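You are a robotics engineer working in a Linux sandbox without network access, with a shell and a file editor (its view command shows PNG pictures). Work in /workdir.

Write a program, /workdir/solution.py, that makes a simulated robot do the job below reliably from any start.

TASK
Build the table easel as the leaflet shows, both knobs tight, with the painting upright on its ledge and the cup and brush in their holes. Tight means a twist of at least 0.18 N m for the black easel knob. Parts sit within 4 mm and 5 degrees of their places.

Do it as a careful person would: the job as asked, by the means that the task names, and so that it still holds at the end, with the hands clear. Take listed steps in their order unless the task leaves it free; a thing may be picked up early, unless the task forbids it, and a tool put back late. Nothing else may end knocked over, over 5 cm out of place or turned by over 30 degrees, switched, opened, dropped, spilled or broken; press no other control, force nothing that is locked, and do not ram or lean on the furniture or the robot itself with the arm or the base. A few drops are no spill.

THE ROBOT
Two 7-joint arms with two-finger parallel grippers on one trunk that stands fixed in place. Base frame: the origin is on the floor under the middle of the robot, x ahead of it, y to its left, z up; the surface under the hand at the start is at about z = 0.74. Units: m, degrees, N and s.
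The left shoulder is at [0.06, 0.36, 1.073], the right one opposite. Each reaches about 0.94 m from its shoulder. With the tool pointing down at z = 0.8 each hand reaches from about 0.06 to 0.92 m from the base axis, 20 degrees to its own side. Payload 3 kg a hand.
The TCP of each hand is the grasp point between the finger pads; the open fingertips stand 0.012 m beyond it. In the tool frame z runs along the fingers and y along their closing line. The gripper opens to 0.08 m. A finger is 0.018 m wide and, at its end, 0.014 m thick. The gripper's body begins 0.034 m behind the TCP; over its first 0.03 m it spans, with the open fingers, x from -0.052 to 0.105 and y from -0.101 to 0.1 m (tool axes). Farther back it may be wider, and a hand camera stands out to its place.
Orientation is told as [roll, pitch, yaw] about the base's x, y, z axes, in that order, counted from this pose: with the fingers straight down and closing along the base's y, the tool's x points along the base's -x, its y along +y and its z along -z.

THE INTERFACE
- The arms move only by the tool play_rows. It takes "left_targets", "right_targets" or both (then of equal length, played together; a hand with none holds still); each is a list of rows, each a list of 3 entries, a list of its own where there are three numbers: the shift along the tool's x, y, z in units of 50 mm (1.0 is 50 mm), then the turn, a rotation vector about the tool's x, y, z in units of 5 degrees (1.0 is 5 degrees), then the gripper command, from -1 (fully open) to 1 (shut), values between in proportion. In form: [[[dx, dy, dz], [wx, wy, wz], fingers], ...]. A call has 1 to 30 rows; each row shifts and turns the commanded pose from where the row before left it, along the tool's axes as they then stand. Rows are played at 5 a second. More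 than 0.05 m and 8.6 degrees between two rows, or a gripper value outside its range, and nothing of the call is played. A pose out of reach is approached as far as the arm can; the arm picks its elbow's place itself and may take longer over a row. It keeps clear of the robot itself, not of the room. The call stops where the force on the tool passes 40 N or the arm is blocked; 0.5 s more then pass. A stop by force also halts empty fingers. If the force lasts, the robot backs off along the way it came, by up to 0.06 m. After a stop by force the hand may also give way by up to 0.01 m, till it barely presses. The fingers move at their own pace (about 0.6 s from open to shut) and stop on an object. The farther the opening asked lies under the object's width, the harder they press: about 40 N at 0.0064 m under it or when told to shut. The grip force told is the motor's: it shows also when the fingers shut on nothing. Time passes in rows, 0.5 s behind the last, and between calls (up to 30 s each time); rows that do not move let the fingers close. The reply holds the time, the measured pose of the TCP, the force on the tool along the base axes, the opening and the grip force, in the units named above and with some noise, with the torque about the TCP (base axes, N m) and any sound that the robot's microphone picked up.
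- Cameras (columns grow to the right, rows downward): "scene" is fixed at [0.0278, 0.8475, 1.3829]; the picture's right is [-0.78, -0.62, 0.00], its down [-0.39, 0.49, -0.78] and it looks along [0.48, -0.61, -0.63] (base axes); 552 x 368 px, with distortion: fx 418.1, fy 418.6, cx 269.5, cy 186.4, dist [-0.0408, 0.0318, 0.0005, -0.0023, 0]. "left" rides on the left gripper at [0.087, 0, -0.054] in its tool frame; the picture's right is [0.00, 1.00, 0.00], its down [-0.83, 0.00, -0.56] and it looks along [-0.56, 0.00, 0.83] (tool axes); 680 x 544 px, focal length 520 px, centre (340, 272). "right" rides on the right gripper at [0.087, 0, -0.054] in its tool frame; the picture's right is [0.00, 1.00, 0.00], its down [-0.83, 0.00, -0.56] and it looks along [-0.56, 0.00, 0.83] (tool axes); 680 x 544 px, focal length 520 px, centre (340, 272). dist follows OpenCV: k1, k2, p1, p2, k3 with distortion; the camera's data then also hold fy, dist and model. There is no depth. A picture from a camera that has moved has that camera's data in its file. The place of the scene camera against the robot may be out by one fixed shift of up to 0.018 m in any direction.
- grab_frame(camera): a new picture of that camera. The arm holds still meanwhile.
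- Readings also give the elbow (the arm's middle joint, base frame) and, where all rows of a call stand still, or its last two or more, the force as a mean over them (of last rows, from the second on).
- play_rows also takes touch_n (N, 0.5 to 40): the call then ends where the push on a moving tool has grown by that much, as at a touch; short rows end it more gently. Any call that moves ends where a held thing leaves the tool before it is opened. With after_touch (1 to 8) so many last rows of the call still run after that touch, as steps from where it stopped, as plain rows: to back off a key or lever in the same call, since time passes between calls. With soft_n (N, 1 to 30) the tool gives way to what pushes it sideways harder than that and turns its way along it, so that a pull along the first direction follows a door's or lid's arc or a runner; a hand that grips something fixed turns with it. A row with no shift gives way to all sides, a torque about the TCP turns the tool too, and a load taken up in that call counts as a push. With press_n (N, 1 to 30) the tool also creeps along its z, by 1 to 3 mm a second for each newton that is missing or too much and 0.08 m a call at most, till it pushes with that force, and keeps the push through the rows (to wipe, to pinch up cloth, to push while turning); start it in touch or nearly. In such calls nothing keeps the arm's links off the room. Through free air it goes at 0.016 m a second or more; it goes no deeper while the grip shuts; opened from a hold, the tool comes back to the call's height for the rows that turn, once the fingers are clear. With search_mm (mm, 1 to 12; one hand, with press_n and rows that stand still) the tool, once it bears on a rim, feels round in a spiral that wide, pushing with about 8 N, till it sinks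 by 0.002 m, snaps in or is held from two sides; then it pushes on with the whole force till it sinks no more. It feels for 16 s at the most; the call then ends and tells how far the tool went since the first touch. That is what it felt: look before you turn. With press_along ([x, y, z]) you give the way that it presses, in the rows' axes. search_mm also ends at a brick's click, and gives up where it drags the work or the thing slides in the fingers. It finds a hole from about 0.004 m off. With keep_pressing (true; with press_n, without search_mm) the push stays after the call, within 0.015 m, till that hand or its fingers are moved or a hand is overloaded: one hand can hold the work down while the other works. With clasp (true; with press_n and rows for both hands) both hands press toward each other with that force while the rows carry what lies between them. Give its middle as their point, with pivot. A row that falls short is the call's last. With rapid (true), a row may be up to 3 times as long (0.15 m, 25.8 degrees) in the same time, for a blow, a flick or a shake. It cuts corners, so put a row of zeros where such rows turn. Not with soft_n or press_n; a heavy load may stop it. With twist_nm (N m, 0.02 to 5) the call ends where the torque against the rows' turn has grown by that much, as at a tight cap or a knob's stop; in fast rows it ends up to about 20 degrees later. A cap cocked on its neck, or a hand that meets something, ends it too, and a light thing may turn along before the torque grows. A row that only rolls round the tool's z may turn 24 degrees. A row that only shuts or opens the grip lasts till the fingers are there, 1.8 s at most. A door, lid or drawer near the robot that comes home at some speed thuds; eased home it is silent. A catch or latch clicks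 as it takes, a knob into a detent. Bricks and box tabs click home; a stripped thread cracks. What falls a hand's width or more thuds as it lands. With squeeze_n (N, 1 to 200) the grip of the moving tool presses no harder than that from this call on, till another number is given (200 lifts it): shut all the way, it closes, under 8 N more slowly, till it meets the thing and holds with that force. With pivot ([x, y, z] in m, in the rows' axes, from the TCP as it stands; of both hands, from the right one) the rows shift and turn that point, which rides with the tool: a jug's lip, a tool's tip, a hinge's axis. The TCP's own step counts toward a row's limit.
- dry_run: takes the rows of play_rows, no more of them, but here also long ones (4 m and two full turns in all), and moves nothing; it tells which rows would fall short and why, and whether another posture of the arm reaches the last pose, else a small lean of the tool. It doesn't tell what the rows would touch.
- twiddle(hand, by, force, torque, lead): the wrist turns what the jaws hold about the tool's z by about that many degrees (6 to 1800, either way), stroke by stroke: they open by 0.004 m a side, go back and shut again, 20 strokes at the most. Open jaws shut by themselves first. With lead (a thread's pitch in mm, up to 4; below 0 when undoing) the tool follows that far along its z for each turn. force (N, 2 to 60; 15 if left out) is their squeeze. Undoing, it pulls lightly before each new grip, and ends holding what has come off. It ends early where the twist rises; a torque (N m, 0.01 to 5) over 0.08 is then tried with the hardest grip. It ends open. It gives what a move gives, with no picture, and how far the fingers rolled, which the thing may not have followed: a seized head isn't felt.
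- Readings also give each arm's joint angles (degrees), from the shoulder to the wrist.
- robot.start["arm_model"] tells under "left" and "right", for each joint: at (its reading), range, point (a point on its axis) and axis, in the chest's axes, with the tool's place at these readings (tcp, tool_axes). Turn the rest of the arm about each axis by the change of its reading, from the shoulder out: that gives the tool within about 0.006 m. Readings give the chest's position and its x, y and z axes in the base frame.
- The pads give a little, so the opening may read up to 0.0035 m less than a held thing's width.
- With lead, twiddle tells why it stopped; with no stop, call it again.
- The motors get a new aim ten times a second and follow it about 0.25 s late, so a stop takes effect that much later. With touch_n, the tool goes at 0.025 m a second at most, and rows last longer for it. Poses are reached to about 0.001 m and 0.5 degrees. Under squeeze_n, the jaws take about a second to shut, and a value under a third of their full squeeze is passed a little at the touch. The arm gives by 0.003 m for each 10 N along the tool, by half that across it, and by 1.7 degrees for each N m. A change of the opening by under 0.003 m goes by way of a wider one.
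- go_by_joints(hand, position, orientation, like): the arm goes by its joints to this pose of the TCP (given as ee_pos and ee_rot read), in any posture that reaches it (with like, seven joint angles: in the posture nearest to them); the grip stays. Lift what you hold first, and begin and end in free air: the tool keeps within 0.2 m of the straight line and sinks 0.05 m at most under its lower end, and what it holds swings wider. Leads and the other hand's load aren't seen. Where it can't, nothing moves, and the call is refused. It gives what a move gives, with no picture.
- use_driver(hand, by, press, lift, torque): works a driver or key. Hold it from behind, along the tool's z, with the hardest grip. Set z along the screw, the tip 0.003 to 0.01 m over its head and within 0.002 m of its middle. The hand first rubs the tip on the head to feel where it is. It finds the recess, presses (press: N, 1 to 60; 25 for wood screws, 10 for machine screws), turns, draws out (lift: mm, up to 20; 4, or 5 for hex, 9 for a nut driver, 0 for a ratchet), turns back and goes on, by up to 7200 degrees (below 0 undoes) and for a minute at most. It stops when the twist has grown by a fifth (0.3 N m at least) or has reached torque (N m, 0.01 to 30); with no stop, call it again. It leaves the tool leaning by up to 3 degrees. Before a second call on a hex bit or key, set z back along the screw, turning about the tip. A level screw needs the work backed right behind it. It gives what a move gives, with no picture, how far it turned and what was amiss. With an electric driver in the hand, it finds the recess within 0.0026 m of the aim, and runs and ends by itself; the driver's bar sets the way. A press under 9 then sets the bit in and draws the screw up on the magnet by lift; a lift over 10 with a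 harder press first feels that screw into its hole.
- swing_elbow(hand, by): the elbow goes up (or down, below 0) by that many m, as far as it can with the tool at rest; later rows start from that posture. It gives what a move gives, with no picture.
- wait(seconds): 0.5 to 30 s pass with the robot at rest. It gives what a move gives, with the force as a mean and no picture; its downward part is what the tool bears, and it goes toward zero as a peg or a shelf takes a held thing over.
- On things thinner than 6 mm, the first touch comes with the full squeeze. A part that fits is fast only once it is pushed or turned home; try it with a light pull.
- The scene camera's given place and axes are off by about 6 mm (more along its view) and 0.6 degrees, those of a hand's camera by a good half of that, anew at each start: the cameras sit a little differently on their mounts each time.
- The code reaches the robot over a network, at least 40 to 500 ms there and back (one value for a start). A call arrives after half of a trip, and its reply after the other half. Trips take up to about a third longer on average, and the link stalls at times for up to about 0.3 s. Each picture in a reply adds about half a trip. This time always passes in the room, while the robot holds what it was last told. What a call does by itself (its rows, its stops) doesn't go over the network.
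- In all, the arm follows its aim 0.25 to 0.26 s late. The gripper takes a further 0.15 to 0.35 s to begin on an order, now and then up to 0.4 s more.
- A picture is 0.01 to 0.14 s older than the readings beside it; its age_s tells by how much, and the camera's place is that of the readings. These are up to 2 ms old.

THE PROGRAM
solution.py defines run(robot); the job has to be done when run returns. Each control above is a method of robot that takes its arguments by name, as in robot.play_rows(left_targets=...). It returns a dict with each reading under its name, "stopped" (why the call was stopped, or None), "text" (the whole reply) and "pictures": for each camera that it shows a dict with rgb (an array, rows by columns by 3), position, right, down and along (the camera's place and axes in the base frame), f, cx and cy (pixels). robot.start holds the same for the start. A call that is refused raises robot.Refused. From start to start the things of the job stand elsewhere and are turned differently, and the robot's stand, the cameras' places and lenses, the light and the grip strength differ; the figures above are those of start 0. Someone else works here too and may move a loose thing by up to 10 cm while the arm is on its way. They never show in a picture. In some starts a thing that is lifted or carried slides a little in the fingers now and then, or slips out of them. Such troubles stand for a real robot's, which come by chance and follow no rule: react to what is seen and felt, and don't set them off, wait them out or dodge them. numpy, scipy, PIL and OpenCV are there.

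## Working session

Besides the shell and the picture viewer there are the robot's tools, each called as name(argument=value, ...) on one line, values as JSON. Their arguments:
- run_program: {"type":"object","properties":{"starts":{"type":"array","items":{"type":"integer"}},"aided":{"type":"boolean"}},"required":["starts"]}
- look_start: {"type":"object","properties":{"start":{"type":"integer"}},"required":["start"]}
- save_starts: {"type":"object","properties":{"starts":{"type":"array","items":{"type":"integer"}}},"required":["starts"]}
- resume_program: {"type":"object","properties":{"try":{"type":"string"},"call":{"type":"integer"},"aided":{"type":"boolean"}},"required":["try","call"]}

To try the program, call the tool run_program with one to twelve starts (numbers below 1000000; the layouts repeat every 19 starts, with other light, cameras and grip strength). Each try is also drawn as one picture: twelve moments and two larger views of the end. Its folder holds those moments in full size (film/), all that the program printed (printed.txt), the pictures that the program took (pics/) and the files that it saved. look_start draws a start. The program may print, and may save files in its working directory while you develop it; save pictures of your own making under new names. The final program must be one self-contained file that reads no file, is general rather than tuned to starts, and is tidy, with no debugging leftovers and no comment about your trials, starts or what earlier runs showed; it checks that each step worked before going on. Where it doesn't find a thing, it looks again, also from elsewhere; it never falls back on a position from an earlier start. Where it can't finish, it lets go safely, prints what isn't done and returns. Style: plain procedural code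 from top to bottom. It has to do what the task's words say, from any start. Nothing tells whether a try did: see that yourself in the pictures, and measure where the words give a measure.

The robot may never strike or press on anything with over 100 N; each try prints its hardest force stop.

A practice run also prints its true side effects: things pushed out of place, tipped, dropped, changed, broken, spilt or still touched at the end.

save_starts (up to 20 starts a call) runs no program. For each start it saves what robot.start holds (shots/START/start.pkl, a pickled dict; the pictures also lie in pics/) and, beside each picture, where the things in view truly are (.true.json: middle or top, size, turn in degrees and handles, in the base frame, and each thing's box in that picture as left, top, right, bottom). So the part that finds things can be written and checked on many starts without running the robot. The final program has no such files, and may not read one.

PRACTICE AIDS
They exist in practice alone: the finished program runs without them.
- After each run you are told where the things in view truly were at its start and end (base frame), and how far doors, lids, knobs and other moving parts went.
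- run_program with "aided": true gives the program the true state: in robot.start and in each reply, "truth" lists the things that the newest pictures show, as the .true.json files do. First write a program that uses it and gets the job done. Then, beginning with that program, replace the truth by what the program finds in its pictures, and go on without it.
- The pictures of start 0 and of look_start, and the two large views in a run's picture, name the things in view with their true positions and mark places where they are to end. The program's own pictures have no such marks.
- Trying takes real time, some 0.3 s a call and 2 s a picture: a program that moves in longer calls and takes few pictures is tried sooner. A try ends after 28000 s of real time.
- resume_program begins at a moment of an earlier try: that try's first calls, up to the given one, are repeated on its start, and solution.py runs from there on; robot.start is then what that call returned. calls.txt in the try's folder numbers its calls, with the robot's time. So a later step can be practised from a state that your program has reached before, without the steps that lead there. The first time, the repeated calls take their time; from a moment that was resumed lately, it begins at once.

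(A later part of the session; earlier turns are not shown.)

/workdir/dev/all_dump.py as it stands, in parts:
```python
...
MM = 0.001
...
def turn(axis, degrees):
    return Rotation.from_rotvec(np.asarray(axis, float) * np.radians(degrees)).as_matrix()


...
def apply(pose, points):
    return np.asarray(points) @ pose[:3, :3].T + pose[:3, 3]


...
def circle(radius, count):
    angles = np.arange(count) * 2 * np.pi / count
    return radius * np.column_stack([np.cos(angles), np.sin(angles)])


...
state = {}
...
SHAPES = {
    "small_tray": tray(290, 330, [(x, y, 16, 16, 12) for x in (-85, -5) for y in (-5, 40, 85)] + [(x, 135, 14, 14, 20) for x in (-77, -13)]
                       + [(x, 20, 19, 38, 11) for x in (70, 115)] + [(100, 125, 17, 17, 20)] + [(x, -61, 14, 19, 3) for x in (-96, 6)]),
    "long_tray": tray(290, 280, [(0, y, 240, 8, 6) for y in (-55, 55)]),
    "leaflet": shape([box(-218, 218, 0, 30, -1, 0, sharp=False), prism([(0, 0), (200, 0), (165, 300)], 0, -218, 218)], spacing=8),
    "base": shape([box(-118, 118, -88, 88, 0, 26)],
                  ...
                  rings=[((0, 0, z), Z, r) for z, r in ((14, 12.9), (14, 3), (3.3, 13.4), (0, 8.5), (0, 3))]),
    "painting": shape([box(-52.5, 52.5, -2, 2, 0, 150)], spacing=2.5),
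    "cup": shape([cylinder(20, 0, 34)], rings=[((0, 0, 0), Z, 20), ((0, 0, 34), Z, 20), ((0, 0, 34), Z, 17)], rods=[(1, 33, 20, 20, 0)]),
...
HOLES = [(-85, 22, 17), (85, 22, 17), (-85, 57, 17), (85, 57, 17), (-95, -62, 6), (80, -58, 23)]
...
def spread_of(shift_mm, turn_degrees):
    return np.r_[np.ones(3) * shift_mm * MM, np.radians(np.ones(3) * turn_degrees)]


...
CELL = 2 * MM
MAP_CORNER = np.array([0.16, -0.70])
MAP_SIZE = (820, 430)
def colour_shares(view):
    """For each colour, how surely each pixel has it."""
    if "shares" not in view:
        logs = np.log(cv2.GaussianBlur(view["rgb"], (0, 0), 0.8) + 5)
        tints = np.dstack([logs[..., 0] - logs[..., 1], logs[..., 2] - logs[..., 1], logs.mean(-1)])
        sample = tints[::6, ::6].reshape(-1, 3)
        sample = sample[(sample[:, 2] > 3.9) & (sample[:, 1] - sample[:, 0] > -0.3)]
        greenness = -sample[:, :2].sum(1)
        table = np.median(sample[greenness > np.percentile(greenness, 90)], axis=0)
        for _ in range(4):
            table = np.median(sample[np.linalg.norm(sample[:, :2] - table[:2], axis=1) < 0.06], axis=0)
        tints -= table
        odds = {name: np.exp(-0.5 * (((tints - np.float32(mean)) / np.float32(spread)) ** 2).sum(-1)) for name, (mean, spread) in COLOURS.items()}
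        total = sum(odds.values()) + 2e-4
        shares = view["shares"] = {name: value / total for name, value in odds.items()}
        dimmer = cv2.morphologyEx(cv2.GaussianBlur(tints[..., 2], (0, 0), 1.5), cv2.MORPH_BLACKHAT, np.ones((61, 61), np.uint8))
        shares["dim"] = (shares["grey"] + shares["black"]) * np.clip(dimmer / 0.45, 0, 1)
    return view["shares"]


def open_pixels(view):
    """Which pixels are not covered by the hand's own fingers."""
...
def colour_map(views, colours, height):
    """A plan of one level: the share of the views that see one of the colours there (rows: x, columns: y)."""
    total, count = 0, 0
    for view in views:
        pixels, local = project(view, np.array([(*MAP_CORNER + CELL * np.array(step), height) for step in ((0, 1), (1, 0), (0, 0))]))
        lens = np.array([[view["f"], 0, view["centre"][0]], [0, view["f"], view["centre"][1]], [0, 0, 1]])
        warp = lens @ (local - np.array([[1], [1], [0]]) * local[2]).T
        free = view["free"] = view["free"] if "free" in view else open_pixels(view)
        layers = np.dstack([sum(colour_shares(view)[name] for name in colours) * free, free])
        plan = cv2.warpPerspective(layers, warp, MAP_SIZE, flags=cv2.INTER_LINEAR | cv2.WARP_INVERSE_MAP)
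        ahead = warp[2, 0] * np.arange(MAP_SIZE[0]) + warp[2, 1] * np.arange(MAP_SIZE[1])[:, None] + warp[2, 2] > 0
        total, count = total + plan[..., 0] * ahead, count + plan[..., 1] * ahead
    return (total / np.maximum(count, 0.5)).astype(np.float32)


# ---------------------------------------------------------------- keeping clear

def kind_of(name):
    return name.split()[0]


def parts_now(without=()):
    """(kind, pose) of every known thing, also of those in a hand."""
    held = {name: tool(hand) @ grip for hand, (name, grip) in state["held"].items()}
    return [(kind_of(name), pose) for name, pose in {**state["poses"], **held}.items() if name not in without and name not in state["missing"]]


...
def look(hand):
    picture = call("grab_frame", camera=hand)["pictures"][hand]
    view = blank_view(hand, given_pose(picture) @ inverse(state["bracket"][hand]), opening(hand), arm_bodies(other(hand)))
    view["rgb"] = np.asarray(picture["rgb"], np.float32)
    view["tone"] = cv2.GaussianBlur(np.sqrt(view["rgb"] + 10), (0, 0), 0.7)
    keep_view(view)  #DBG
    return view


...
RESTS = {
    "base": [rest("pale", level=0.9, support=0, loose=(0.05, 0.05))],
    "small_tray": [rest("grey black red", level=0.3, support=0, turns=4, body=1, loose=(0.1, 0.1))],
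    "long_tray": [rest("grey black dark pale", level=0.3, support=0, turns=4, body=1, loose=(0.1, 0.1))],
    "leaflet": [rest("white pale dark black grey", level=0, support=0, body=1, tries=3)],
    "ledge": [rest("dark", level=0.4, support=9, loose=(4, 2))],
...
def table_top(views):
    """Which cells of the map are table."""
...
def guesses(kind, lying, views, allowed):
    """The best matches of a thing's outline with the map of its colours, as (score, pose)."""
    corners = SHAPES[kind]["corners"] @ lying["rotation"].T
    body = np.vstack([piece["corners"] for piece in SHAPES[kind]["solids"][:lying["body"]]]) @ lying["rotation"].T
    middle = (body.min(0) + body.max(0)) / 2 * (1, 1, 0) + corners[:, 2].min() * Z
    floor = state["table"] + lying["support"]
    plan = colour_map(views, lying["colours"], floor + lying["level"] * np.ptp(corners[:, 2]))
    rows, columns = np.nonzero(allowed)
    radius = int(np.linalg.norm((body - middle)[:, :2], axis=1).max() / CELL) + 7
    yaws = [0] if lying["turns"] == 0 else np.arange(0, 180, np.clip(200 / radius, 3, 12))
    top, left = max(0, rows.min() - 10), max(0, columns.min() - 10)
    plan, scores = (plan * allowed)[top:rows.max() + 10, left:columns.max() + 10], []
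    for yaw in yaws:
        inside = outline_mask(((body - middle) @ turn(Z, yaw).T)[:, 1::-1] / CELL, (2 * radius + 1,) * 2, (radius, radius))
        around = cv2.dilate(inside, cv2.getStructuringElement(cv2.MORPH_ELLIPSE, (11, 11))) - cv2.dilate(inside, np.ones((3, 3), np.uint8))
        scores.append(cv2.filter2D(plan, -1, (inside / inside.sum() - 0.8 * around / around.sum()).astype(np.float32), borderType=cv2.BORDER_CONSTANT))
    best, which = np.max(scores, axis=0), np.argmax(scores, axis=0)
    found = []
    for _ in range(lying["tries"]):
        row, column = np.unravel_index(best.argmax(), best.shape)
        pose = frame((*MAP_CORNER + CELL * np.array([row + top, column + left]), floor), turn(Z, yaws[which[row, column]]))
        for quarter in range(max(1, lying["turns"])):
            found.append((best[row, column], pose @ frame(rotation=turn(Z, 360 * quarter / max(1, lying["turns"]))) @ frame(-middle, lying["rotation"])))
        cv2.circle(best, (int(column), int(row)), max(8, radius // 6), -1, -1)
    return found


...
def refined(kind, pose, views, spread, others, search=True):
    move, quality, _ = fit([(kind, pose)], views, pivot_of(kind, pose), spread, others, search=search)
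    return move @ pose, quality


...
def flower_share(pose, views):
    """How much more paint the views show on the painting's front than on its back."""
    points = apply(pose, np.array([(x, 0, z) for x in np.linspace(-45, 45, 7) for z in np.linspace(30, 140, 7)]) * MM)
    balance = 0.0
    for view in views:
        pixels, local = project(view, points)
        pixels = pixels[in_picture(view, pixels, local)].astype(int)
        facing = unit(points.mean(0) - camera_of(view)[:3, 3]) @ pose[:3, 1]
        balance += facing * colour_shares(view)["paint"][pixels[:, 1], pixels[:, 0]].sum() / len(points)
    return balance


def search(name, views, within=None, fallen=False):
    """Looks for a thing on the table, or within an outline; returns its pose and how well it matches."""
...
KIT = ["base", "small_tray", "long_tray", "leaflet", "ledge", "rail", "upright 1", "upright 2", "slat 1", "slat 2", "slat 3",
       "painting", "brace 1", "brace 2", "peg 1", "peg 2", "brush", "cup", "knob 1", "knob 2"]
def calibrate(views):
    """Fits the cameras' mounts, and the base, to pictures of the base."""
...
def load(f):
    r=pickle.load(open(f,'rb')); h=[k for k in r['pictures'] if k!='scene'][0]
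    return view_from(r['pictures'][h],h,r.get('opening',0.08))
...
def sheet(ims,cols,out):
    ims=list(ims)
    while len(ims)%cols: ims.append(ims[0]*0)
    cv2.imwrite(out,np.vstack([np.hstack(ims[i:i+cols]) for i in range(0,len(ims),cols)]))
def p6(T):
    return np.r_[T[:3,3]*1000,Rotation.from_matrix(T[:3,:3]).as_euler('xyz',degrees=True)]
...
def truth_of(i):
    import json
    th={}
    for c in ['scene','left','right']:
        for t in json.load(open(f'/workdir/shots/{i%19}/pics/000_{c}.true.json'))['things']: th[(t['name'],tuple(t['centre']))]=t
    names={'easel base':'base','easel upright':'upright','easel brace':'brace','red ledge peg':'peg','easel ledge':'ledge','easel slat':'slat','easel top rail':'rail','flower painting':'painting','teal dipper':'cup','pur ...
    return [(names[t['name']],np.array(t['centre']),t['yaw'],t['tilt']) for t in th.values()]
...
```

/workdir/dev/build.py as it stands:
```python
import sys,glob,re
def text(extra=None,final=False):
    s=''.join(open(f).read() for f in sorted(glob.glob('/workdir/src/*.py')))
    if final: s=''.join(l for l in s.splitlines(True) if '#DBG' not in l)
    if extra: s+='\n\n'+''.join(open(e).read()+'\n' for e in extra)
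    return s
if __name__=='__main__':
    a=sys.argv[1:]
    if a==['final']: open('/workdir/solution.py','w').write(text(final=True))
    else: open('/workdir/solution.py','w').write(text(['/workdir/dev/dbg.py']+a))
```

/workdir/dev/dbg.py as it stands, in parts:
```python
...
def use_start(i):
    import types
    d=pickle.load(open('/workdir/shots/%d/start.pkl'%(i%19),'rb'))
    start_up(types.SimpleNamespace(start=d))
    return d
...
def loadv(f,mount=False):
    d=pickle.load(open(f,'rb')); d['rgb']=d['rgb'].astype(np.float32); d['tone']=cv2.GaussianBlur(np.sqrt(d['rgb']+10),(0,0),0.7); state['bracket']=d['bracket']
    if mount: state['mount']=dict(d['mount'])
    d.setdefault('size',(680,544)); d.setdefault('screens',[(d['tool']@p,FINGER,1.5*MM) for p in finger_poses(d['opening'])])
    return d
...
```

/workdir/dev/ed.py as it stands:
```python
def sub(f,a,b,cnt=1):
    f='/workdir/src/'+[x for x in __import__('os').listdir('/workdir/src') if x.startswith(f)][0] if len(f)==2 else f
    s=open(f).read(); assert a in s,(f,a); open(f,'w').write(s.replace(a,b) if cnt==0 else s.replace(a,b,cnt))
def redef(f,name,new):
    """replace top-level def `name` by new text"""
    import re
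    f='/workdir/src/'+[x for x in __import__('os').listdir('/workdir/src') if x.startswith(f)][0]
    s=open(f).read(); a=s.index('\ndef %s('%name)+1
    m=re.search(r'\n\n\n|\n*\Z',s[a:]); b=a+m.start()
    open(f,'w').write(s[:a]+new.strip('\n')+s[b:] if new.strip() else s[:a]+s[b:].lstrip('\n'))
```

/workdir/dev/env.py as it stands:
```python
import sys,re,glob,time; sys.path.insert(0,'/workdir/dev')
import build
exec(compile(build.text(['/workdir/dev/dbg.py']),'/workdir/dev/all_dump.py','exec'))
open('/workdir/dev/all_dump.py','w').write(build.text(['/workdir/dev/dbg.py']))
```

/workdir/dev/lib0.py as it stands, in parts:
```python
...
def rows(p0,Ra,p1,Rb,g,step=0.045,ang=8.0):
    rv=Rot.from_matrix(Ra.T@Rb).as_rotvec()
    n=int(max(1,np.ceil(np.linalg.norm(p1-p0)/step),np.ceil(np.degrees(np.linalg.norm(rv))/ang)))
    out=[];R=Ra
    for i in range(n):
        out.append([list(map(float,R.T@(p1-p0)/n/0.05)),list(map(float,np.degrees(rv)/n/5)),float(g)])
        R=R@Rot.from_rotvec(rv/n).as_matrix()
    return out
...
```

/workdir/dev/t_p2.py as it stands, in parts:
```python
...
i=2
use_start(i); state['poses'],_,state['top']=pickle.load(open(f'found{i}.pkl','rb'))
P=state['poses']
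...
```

```bash
cd /workdir/dev; export OMP_NUM_THREADS=1 OPENBLAS_NUM_THREADS=1; dmesg 2>/dev/null | grep -i "killed process" | tail -3
python3 - <<'E'
from env import *
for i in (6,9,11,12,15,16,17,13,1):
    d=pickle.load(open(glob.glob(f'../runs/040_start{i}/c0*.pkl')[0],'rb'))[0]
    pickle.dump((d['poses'],None,d['top']),open(f'found{i}.pkl','wb'))
    err=[]
    for k,c,yaw,tilt in truth_of(i):
        e=min((apply(p,SHAPES[k]['middle'])-c for n,p in d['poses'].items() if kind_of(n)==k),key=np.linalg.norm)*1000
        if np.abs(e).max()>2.9 or tilt>4: err.append((k,e.round(0).tolist(),tilt))
    print(i,err,[p6(d['poses'][n])[:5].round().tolist() for n in ('knob 1','knob 2')])
print(p6(pickle.load(open('found1.pkl','rb'))[0]['rail']))
E
cat > t_lay.py <<'E'
from env import *
ims=[]
for i in map(int,sys.argv[1:]):
    P,_,top=pickle.load(open(f'found{i}.pkl','rb'))
    im=np.full((400,600,3),255,np.uint8); s=lambda p:np.int32(np.c_[(0.75-p[:,1])*460,(1.02-p[:,0])*460])
    r,c=np.nonzero(top); cv2.polylines(im,[cv2.convexHull(s(MAP_CORNER+CELL*np.c_[r,c]))],True,(0,160,0))
    for n,p in P.items():
        for pc in SHAPES[kind_of(n)]['solids']: cv2.polylines(im,[cv2.convexHull(s(apply(p,pc['corners'])))],True,(0,0,255) if kind_of(n) in('knob','cup','painting','brush') else (160,160,160) if 'tray' in n else (0,0,0))
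    for x,y,r in HOLES: cv2.circle(im,tuple(s(apply(P['base'],np.array([[x,y,0]])*MM))[0].tolist()),3,(255,0,0) if y>0 else (0,160,255),-1)
    cv2.putText(im,str(i),(5,25),0,0.9,(0,0,0),2); ims.append(im)
sheet(ims,3,'a.png')
E
python3 t_lay.py 3 7 13 0 6 9 11 12 15 16 17 10
```

```text
6 [('upright', [1.0, -1.0, -1.0], 90), ('peg', [1.0, -1.0, 0.0], 90), ('upright', [1.0, -2.0, -0.0], 90), ('peg', [1.0, -1.0, 0.0], 90)] [[370.0, 43.0, 740.0, 2.0, -0.0], [304.0, -61.0, 740.0, -4.0, 7.0]]
9 [('upright', [1.0, -0.0, 0.0], 90), ('peg', [1.0, -0.0, -0.0], 90), ('upright', [1.0, -0.0, 1.0], 90), ('peg', [1.0, 0.0, 1.0], 90)] [[345.0, -214.0, 740.0, -2.0, 5.0], [436.0, -151.0, 746.0, -3.0, -1.0]]
11 [('upright', [-0.0, -2.0, -1.0], 90), ('peg', [-0.0, -2.0, 1.0], 90), ('upright', [0.0, -1.0, -1.0], 90), ('peg', [-1.0, -2.0, 1.0], 90)] [[331.0, -33.0, 740.0, 0.0, 1.0], [311.0, 107.0, 740.0, 1.0, 1.0]]
12 [('upright', [-1.0, 0.0, -0.0], 90), ('peg', [0.0, 1.0, 0.0], 90), ('upright', [-0.0, 0.0, 2.0], 90), ('peg', [0.0, 1.0, 0.0], 90)] [[672.0, -224.0, 741.0, -3.0, -5.0], [383.0, -223.0, 746.0, -3.0, 0.0]]
15 [('upright', [-0.0, 0.0, 0.0], 90), ('peg', [0.0, 0.0, 1.0], 90), ('upright', [-0.0, 0.0, 0.0], 90), ('peg', [0.0, 1.0, 1.0], 90)] [[593.0, -358.0, 741.0, -8.0, -4.0], [783.0, -352.0, 742.0, -11.0, -3.0]]
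16 [('upright', [-0.0, -0.0, 2.0], 90), ('peg', [-0.0, -1.0, 0.0], 90), ('upright', [1.0, -0.0, -1.0], 90), ('peg', [0.0, -1.0, 0.0], 90)] [[318.0, 179.0, 740.0, 3.0, 3.0], [389.0, -152.0, 745.0, -2.0, 3.0]]
17 [('upright', [1.0, 1.0, 0.0], 90), ('peg', [1.0, 1.0, 0.0], 90), ('upright', [1.0, 0.0, 1.0], 90), ('peg', [1.0, 1.0, 1.0], 90)] [[844.0, -166.0, 741.0, 2.0, -4.0], [402.0, -108.0, 746.0, 1.0, 1.0]]
13 [('upright', [-1.0, -1.0, -0.0], 90), ('peg', [-1.0, -1.0, 1.0], 90), ('upright', [-1.0, -1.0, 0.0], 90), ('peg', [-1.0, -0.0, 1.0], 90)] [[428.0, 89.0, 741.0, 1.0, 3.0], [447.0, 305.0, 740.0, -0.0, 1.0]]
1 [('upright', [1.0, -1.0, -0.0], 90), ('peg', [1.0, -1.0, 1.0], 90), ('upright', [1.0, -1.0, -0.0], 90), ('peg', [1.0, -0.0, 1.0], 90), ('rail', [1.0, -0.0, 0.0], 25)] [[775.0, 126.0, 740.0, 1.0, -2.0], [582.0, -244.0, 746.0, -6.0, -2.0]]
[634.77 339.53 745.92 -25.25   0.13 177.77]
```

View /workdir/dev/a.png

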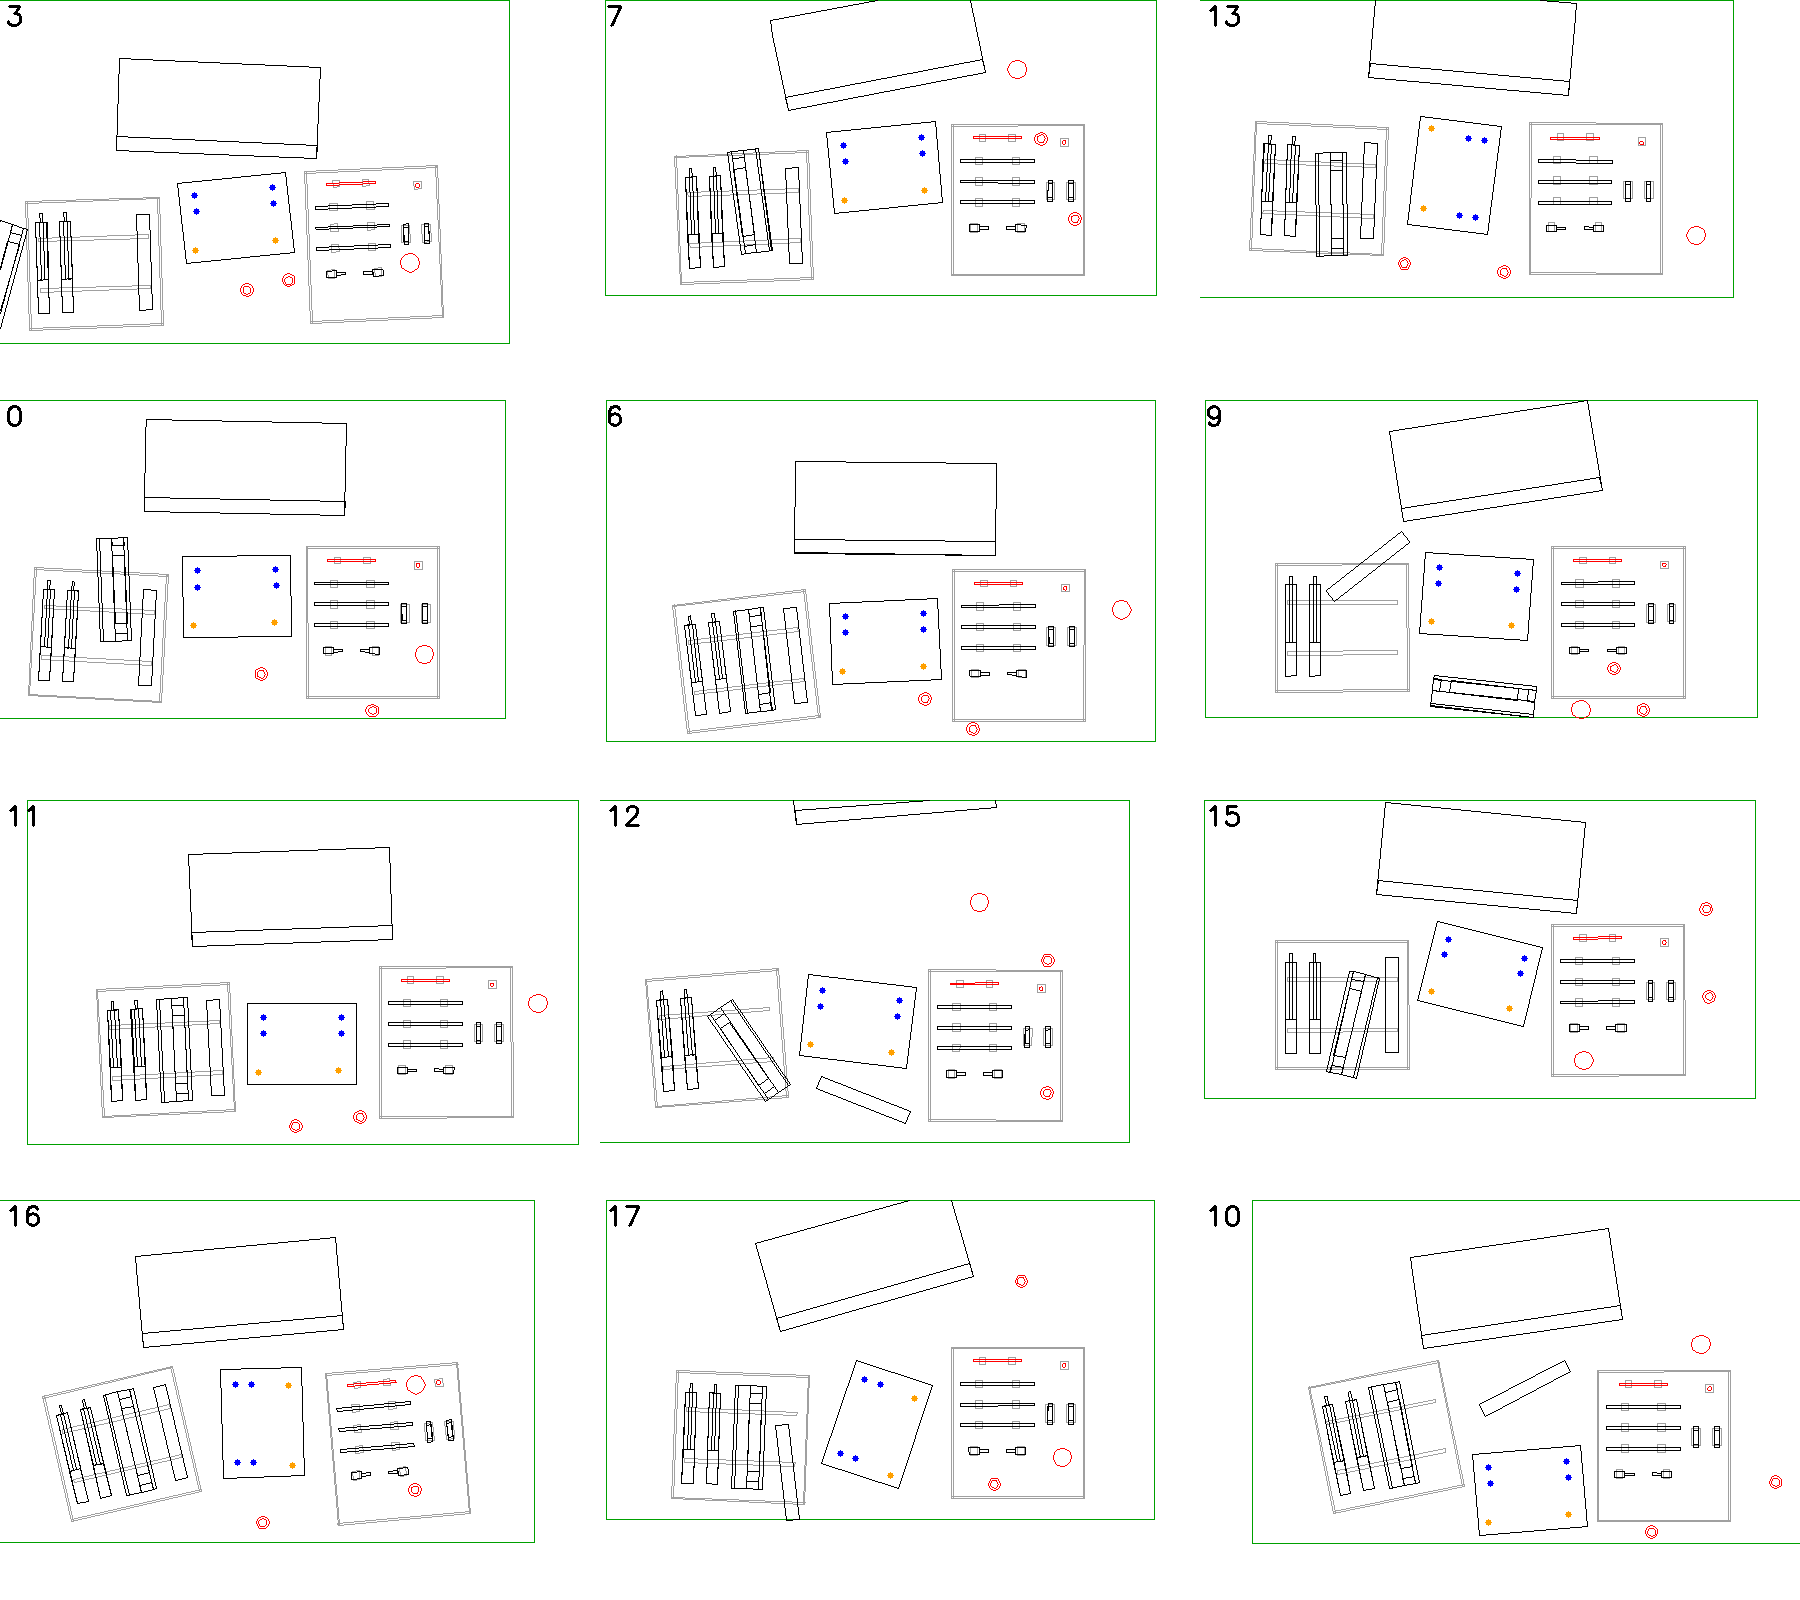

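```bash
cd /workdir/dev; python3 - <<'E'
from ed import *
sub('40','''    view["rgb"] = np.asarray(picture["rgb"], np.float32)
    view["tone"] = cv2.GaussianBlur(np.sqrt(view["rgb"] + 10), (0, 0), 0.7)
''','''    view["rgb"] = np.asarray(picture["rgb"], np.uint8)
    view["tone"] = cv2.GaussianBlur(np.sqrt(view["rgb"] + np.float32(10)), (0, 0), 0.7)
''')
sub('32','logs = np.log(cv2.GaussianBlur(view["rgb"], (0, 0), 0.8) + 5)','logs = np.log(cv2.GaussianBlur(view["rgb"].astype(np.float32), (0, 0), 0.8) + 5)')
sub('32','''        shares = view["shares"] = {name: value / total for name, value in odds.items()}
''','''        shares = {name: value / total for name, value in odds.items()}
''')
sub('32','''np.clip(dimmer / 0.45, 0, 1)
''','''np.clip(dimmer / 0.45, 0, 1)
        view["shares"] = {name: (255 * share).astype(np.uint8) for name, share in shares.items()}
''')
sub('32','"""For each colour, how surely each pixel has it."""','"""For each colour, how surely each pixel has it (0 to 255)."""')
sub('32','np.float32)\n    for pose, pieces, _','np.uint8)\n    for pose, pieces, _')
sub('32','''        free = view["free"] = view["free"] if "free" in view else open_pixels(view)
        layers = np.dstack([sum(colour_shares(view)[name] for name in colours) * free, free])
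        plan = cv2.warpPerspective(layers, warp, MAP_SIZE, flags=cv2.INTER_LINEAR | cv2.WARP_INVERSE_MAP)
        ahead = warp[2, 0] * np.arange(MAP_SIZE[0]) + warp[2, 1] * np.arange(MAP_SIZE[1])[:, None] + warp[2, 2] > 0
        total, count = total + plan[..., 0] * ahead, count + plan[..., 1] * ahead
    return (total / np.maximum(count, 0.5)).astype(np.float32)''','''        ahead = warp[2, 0] * np.arange(MAP_SIZE[0]) + warp[2, 1] * np.arange(MAP_SIZE[1])[:, None] + warp[2, 2] > 0
        flat = lambda layer: cv2.warpPerspective(layer, warp, MAP_SIZE, flags=cv2.INTER_LINEAR | cv2.WARP_INVERSE_MAP) * ahead
        free = open_pixels(view)
        total += flat(sum(colour_shares(view)[name] for name in colours) * free)
        count += flat(255 * free)
    return total / np.maximum(count, 128)''')
sub('32','    total, count = 0, 0\n','    total, count = np.zeros((2, *MAP_SIZE[::-1]), np.float32)\n')
sub('50','''    plan, scores = (plan * allowed)[top:rows.max() + 10, left:columns.max() + 10], []
    for yaw in yaws:''','''    plan = (plan * allowed)[top:rows.max() + 10, left:columns.max() + 10]
    best, best_yaw = np.full_like(plan, -1), np.zeros_like(plan)
    for yaw in yaws:''')
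sub('50','''        scores.append(cv2.filter2D(plan, -1, (inside / inside.sum() - 0.8 * around / around.sum()).astype(np.float32), borderType=cv2.BORDER_CONSTANT))
    best, which = np.max(scores, axis=0), np.argmax(scores, axis=0)
''','''        score = cv2.filter2D(plan, -1, (inside / inside.sum() - 0.8 * around / around.sum()).astype(np.float32), borderType=cv2.BORDER_CONSTANT)
        best_yaw[score > best] = yaw
        best = np.maximum(best, score)
''')
sub('50','turn(Z, yaws[which[row, column]])','turn(Z, float(best_yaw[row, column]))')
sub('50','["paint"][pixels[:, 1], pixels[:, 0]].sum() / len(points)','["paint"][pixels[:, 1], pixels[:, 0]].sum(dtype=float)')
sub('dbg.py' and '/workdir/dev/dbg.py',"d['rgb']=d['rgb'].astype(np.float32); d['tone']=cv2.GaussianBlur(np.sqrt(d['rgb']+10),(0,0),0.7)","d['tone']=cv2.GaussianBlur(np.sqrt(d['rgb']+np.float32(10)),(0,0),0.7)")
E
cat > t_sv.py <<'E'
from env import *
import resource,cProfile,pstats
run=sys.argv[1]; i=int(run.split('start')[1])
print('import',time.process_time(),resource.getrusage(0).ru_maxrss//1000)
use_start(i); vs=[loadv(f) for f in sorted(glob.glob(f'../runs/{run}/v*.pkl'))[:16]]
def f():
    views=vs[:8]; state['top']=table_top(views)
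    for name in KIT:
        boxed = kind_of(name) in ("slat", "painting", "brace", "peg", "brush")
        DBG['verbose']=name in sys.argv[2:]
        pose, value = search(name, views, apply(state["poses"]["small_tray"], SHAPES["small_tray"]["corners"]) if boxed else None)
        state["poses"][name] = pose; print(name,'%.2f'%value,end='; ')
        if name == "base": calibrate(views)
    print('search',time.process_time(),resource.getrusage(0).ru_maxrss//1000)
    calibrate(vs)
    for name in KIT[1:]:
        kind = kind_of(name)
        state["poses"][name], _ = refined(kind, state["poses"][name], vs, spread_of(2, [*RESTS[kind][0]["loose"], 1.5]), parts_now([name]))
if 'prof' in sys.argv: cProfile.run('f()','/tmp/p'); pstats.Stats('/tmp/p').sort_stats('tottime').print_stats(12)
else: f()
print('end',time.process_time(),resource.getrusage(0).ru_maxrss//1000,time.time()-DBG['t0'])
E
unset OMP_NUM_THREADS OPENBLAS_NUM_THREADS; python3 t_sv.py 040_start7; OMP_NUM_THREADS=1 OPENBLAS_NUM_THREADS=1 python3 t_sv.py 040_start7 prof "knob 2" | cut -c1-170; python3 -c "import threadpoolctl"
```

```text
import 1.574976702 94
base 0.58;     mounts [-4.39  2.2   4.07 -0.23 -0.11  0.04] [-2.8   1.71  4.36 -0.1   0.02  0.14] [655.89 130.36 740.    -0.    -0.   -84.55]
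small_tray 0.71; long_tray 0.69; leaflet 0.57; ledge 0.79; rail 0.82; upright 1 0.80; upright 2 0.83; slat 1 0.78; slat 2 0.73; slat 3 0.75; painting 0.75; brace 1 0.78; brace 2 0.75; peg 1 0.82; peg 2 0.88; brush 0.81; cup 0.79; knob 1 0.44; knob 2 0.28; search 20.043514127 264
    mounts [-5.6   4.6   4.22 -0.05 -0.04  0.01] [-1.34  2.46  4.73 -0.01 -0.17  0.08] [655.66 130.92 740.    -0.     0.01 -84.5 ]
end 27.80416926 264 18.43847942352295
import 1.416537972 94
base 0.58;     mounts [-4.39  2.2   4.07 -0.23 -0.11  0.04] [-2.8   1.71  4.36 -0.1   0.02  0.14] [655.89 130.36 740.    -0.    -0.   -84.55]
small_tray 0.71; long_tray 0.69; leaflet 0.57; ledge 0.79; rail 0.82; upright 1 0.80; upright 2 0.83; slat 1 0.78; slat 2 0.73; slat 3 0.75; painting 0.75; brace 1 0.78; 
    knob 2 0.53 0.23 [524.65 521.56 741.02  -5.26  -6.95   0.5 ]
    knob 2 0.53 0.36 [480.28 519.96 741.07  -5.65   2.67  -0.19]
    knob 2 0.51 0.23 [467.8  522.4  737.42   6.46  -1.9   -0.23]
    knob 2 0.51 0.36 [506.51 521.63 740.05  -2.13  -5.78   0.11]
    knob 2 0.48 0.36 [506.51 521.63 740.05  -2.13  -5.78   0.11]
    knob 2 0.47 0.36 [ 610.92 -252.03  744.37    2.76    3.57    0.15]
    knob 2 0.46 0.32 [618.44 525.04 741.43  -5.59 -14.11   1.16]
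    knob 2 0.46 0.3 [509.31 470.04 739.95   1.29  -8.81  -0.19]
    knob 2 0.45 0.17 [607.57 -66.45 733.23  -2.31  -4.87   0.  ]
knob 2 0.28; search 15.967374405 263
    mounts [-5.6   4.6   4.22 -0.05 -0.04  0.01] [-1.34  2.46  4.73 -0.01 -0.17  0.08] [655.66 130.92 740.    -0.     0.01 -84.5 ]
Tue Dec 22 17:32:44 2026    /tmp/p

         3910707 function calls (3910601 primitive calls) in 20.023 seconds

   Ordered by: internal time
   List reduced from 296 to 12 due to restriction <12>

   ncalls  tottime  percall  cumtime  percall filename:lineno(function)
      684    5.072    0.007    5.072    0.007 {filter2D}
     3392    2.375    0.001    4.835    0.001 /workdir/dev/all_dump.py:351(hidden)
   136632    2.358    0.000    2.358    0.000 {method 'reduce' of 'numpy.ufunc' objects}
     1937    2.092    0.001    3.855    0.002 /workdir/dev/all_dump.py:406(edge_profiles)
       78    0.931    0.012    1.257    0.016 /workdir/dev/all_dump.py:433(best_start)
     5811    0.783    0.000    0.783    0.000 {remap}
      368    0.780    0.002    0.780    0.002 {warpPerspective}
   160960    0.691    0.000    0.712    0.000 /workdir/dev/all_dump.py:36(apply)
       82    0.486    0.006   12.362    0.151 /workdir/dev/all_dump.py:455(fit)
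      312    0.354    0.001    1.015    0.003 /workdir/dev/all_dump.py:522(colour_shares)
    83315    0.343    0.000    0.665    0.000 /workdir/dev/all_dump.py:32(inverse)


end 21.238232344 264 20.091949224472046Traceback (most recent call last):
  File "<string>", line 1, in <module>
    import threadpoolctl
ModuleNotFoundError: No module named 'threadpoolctl'
```

```bash
cd /workdir/dev; export OMP_NUM_THREADS=1 OPENBLAS_NUM_THREADS=1; python3 - <<'E'
from env import *
use_start(7); vs=[loadv(f,True) for f in sorted(glob.glob('../runs/040_start7/v*.pkl'))[:8]]
ims=[np.ascontiguousarray(v['rgb'][::-1,::-1,::-1]) for v in vs[4:8]]
for c in ('dim','black'):
    m=colour_map(vs,[c],0.754)[::-1,::-1][60:360,150:700]; ims.append(cv2.resize(cv2.cvtColor((m*255).astype(np.uint8),cv2.COLOR_GRAY2BGR),(680,544)))
sheet(ims,3,'a.png')
E
```

```text
(no output)
```

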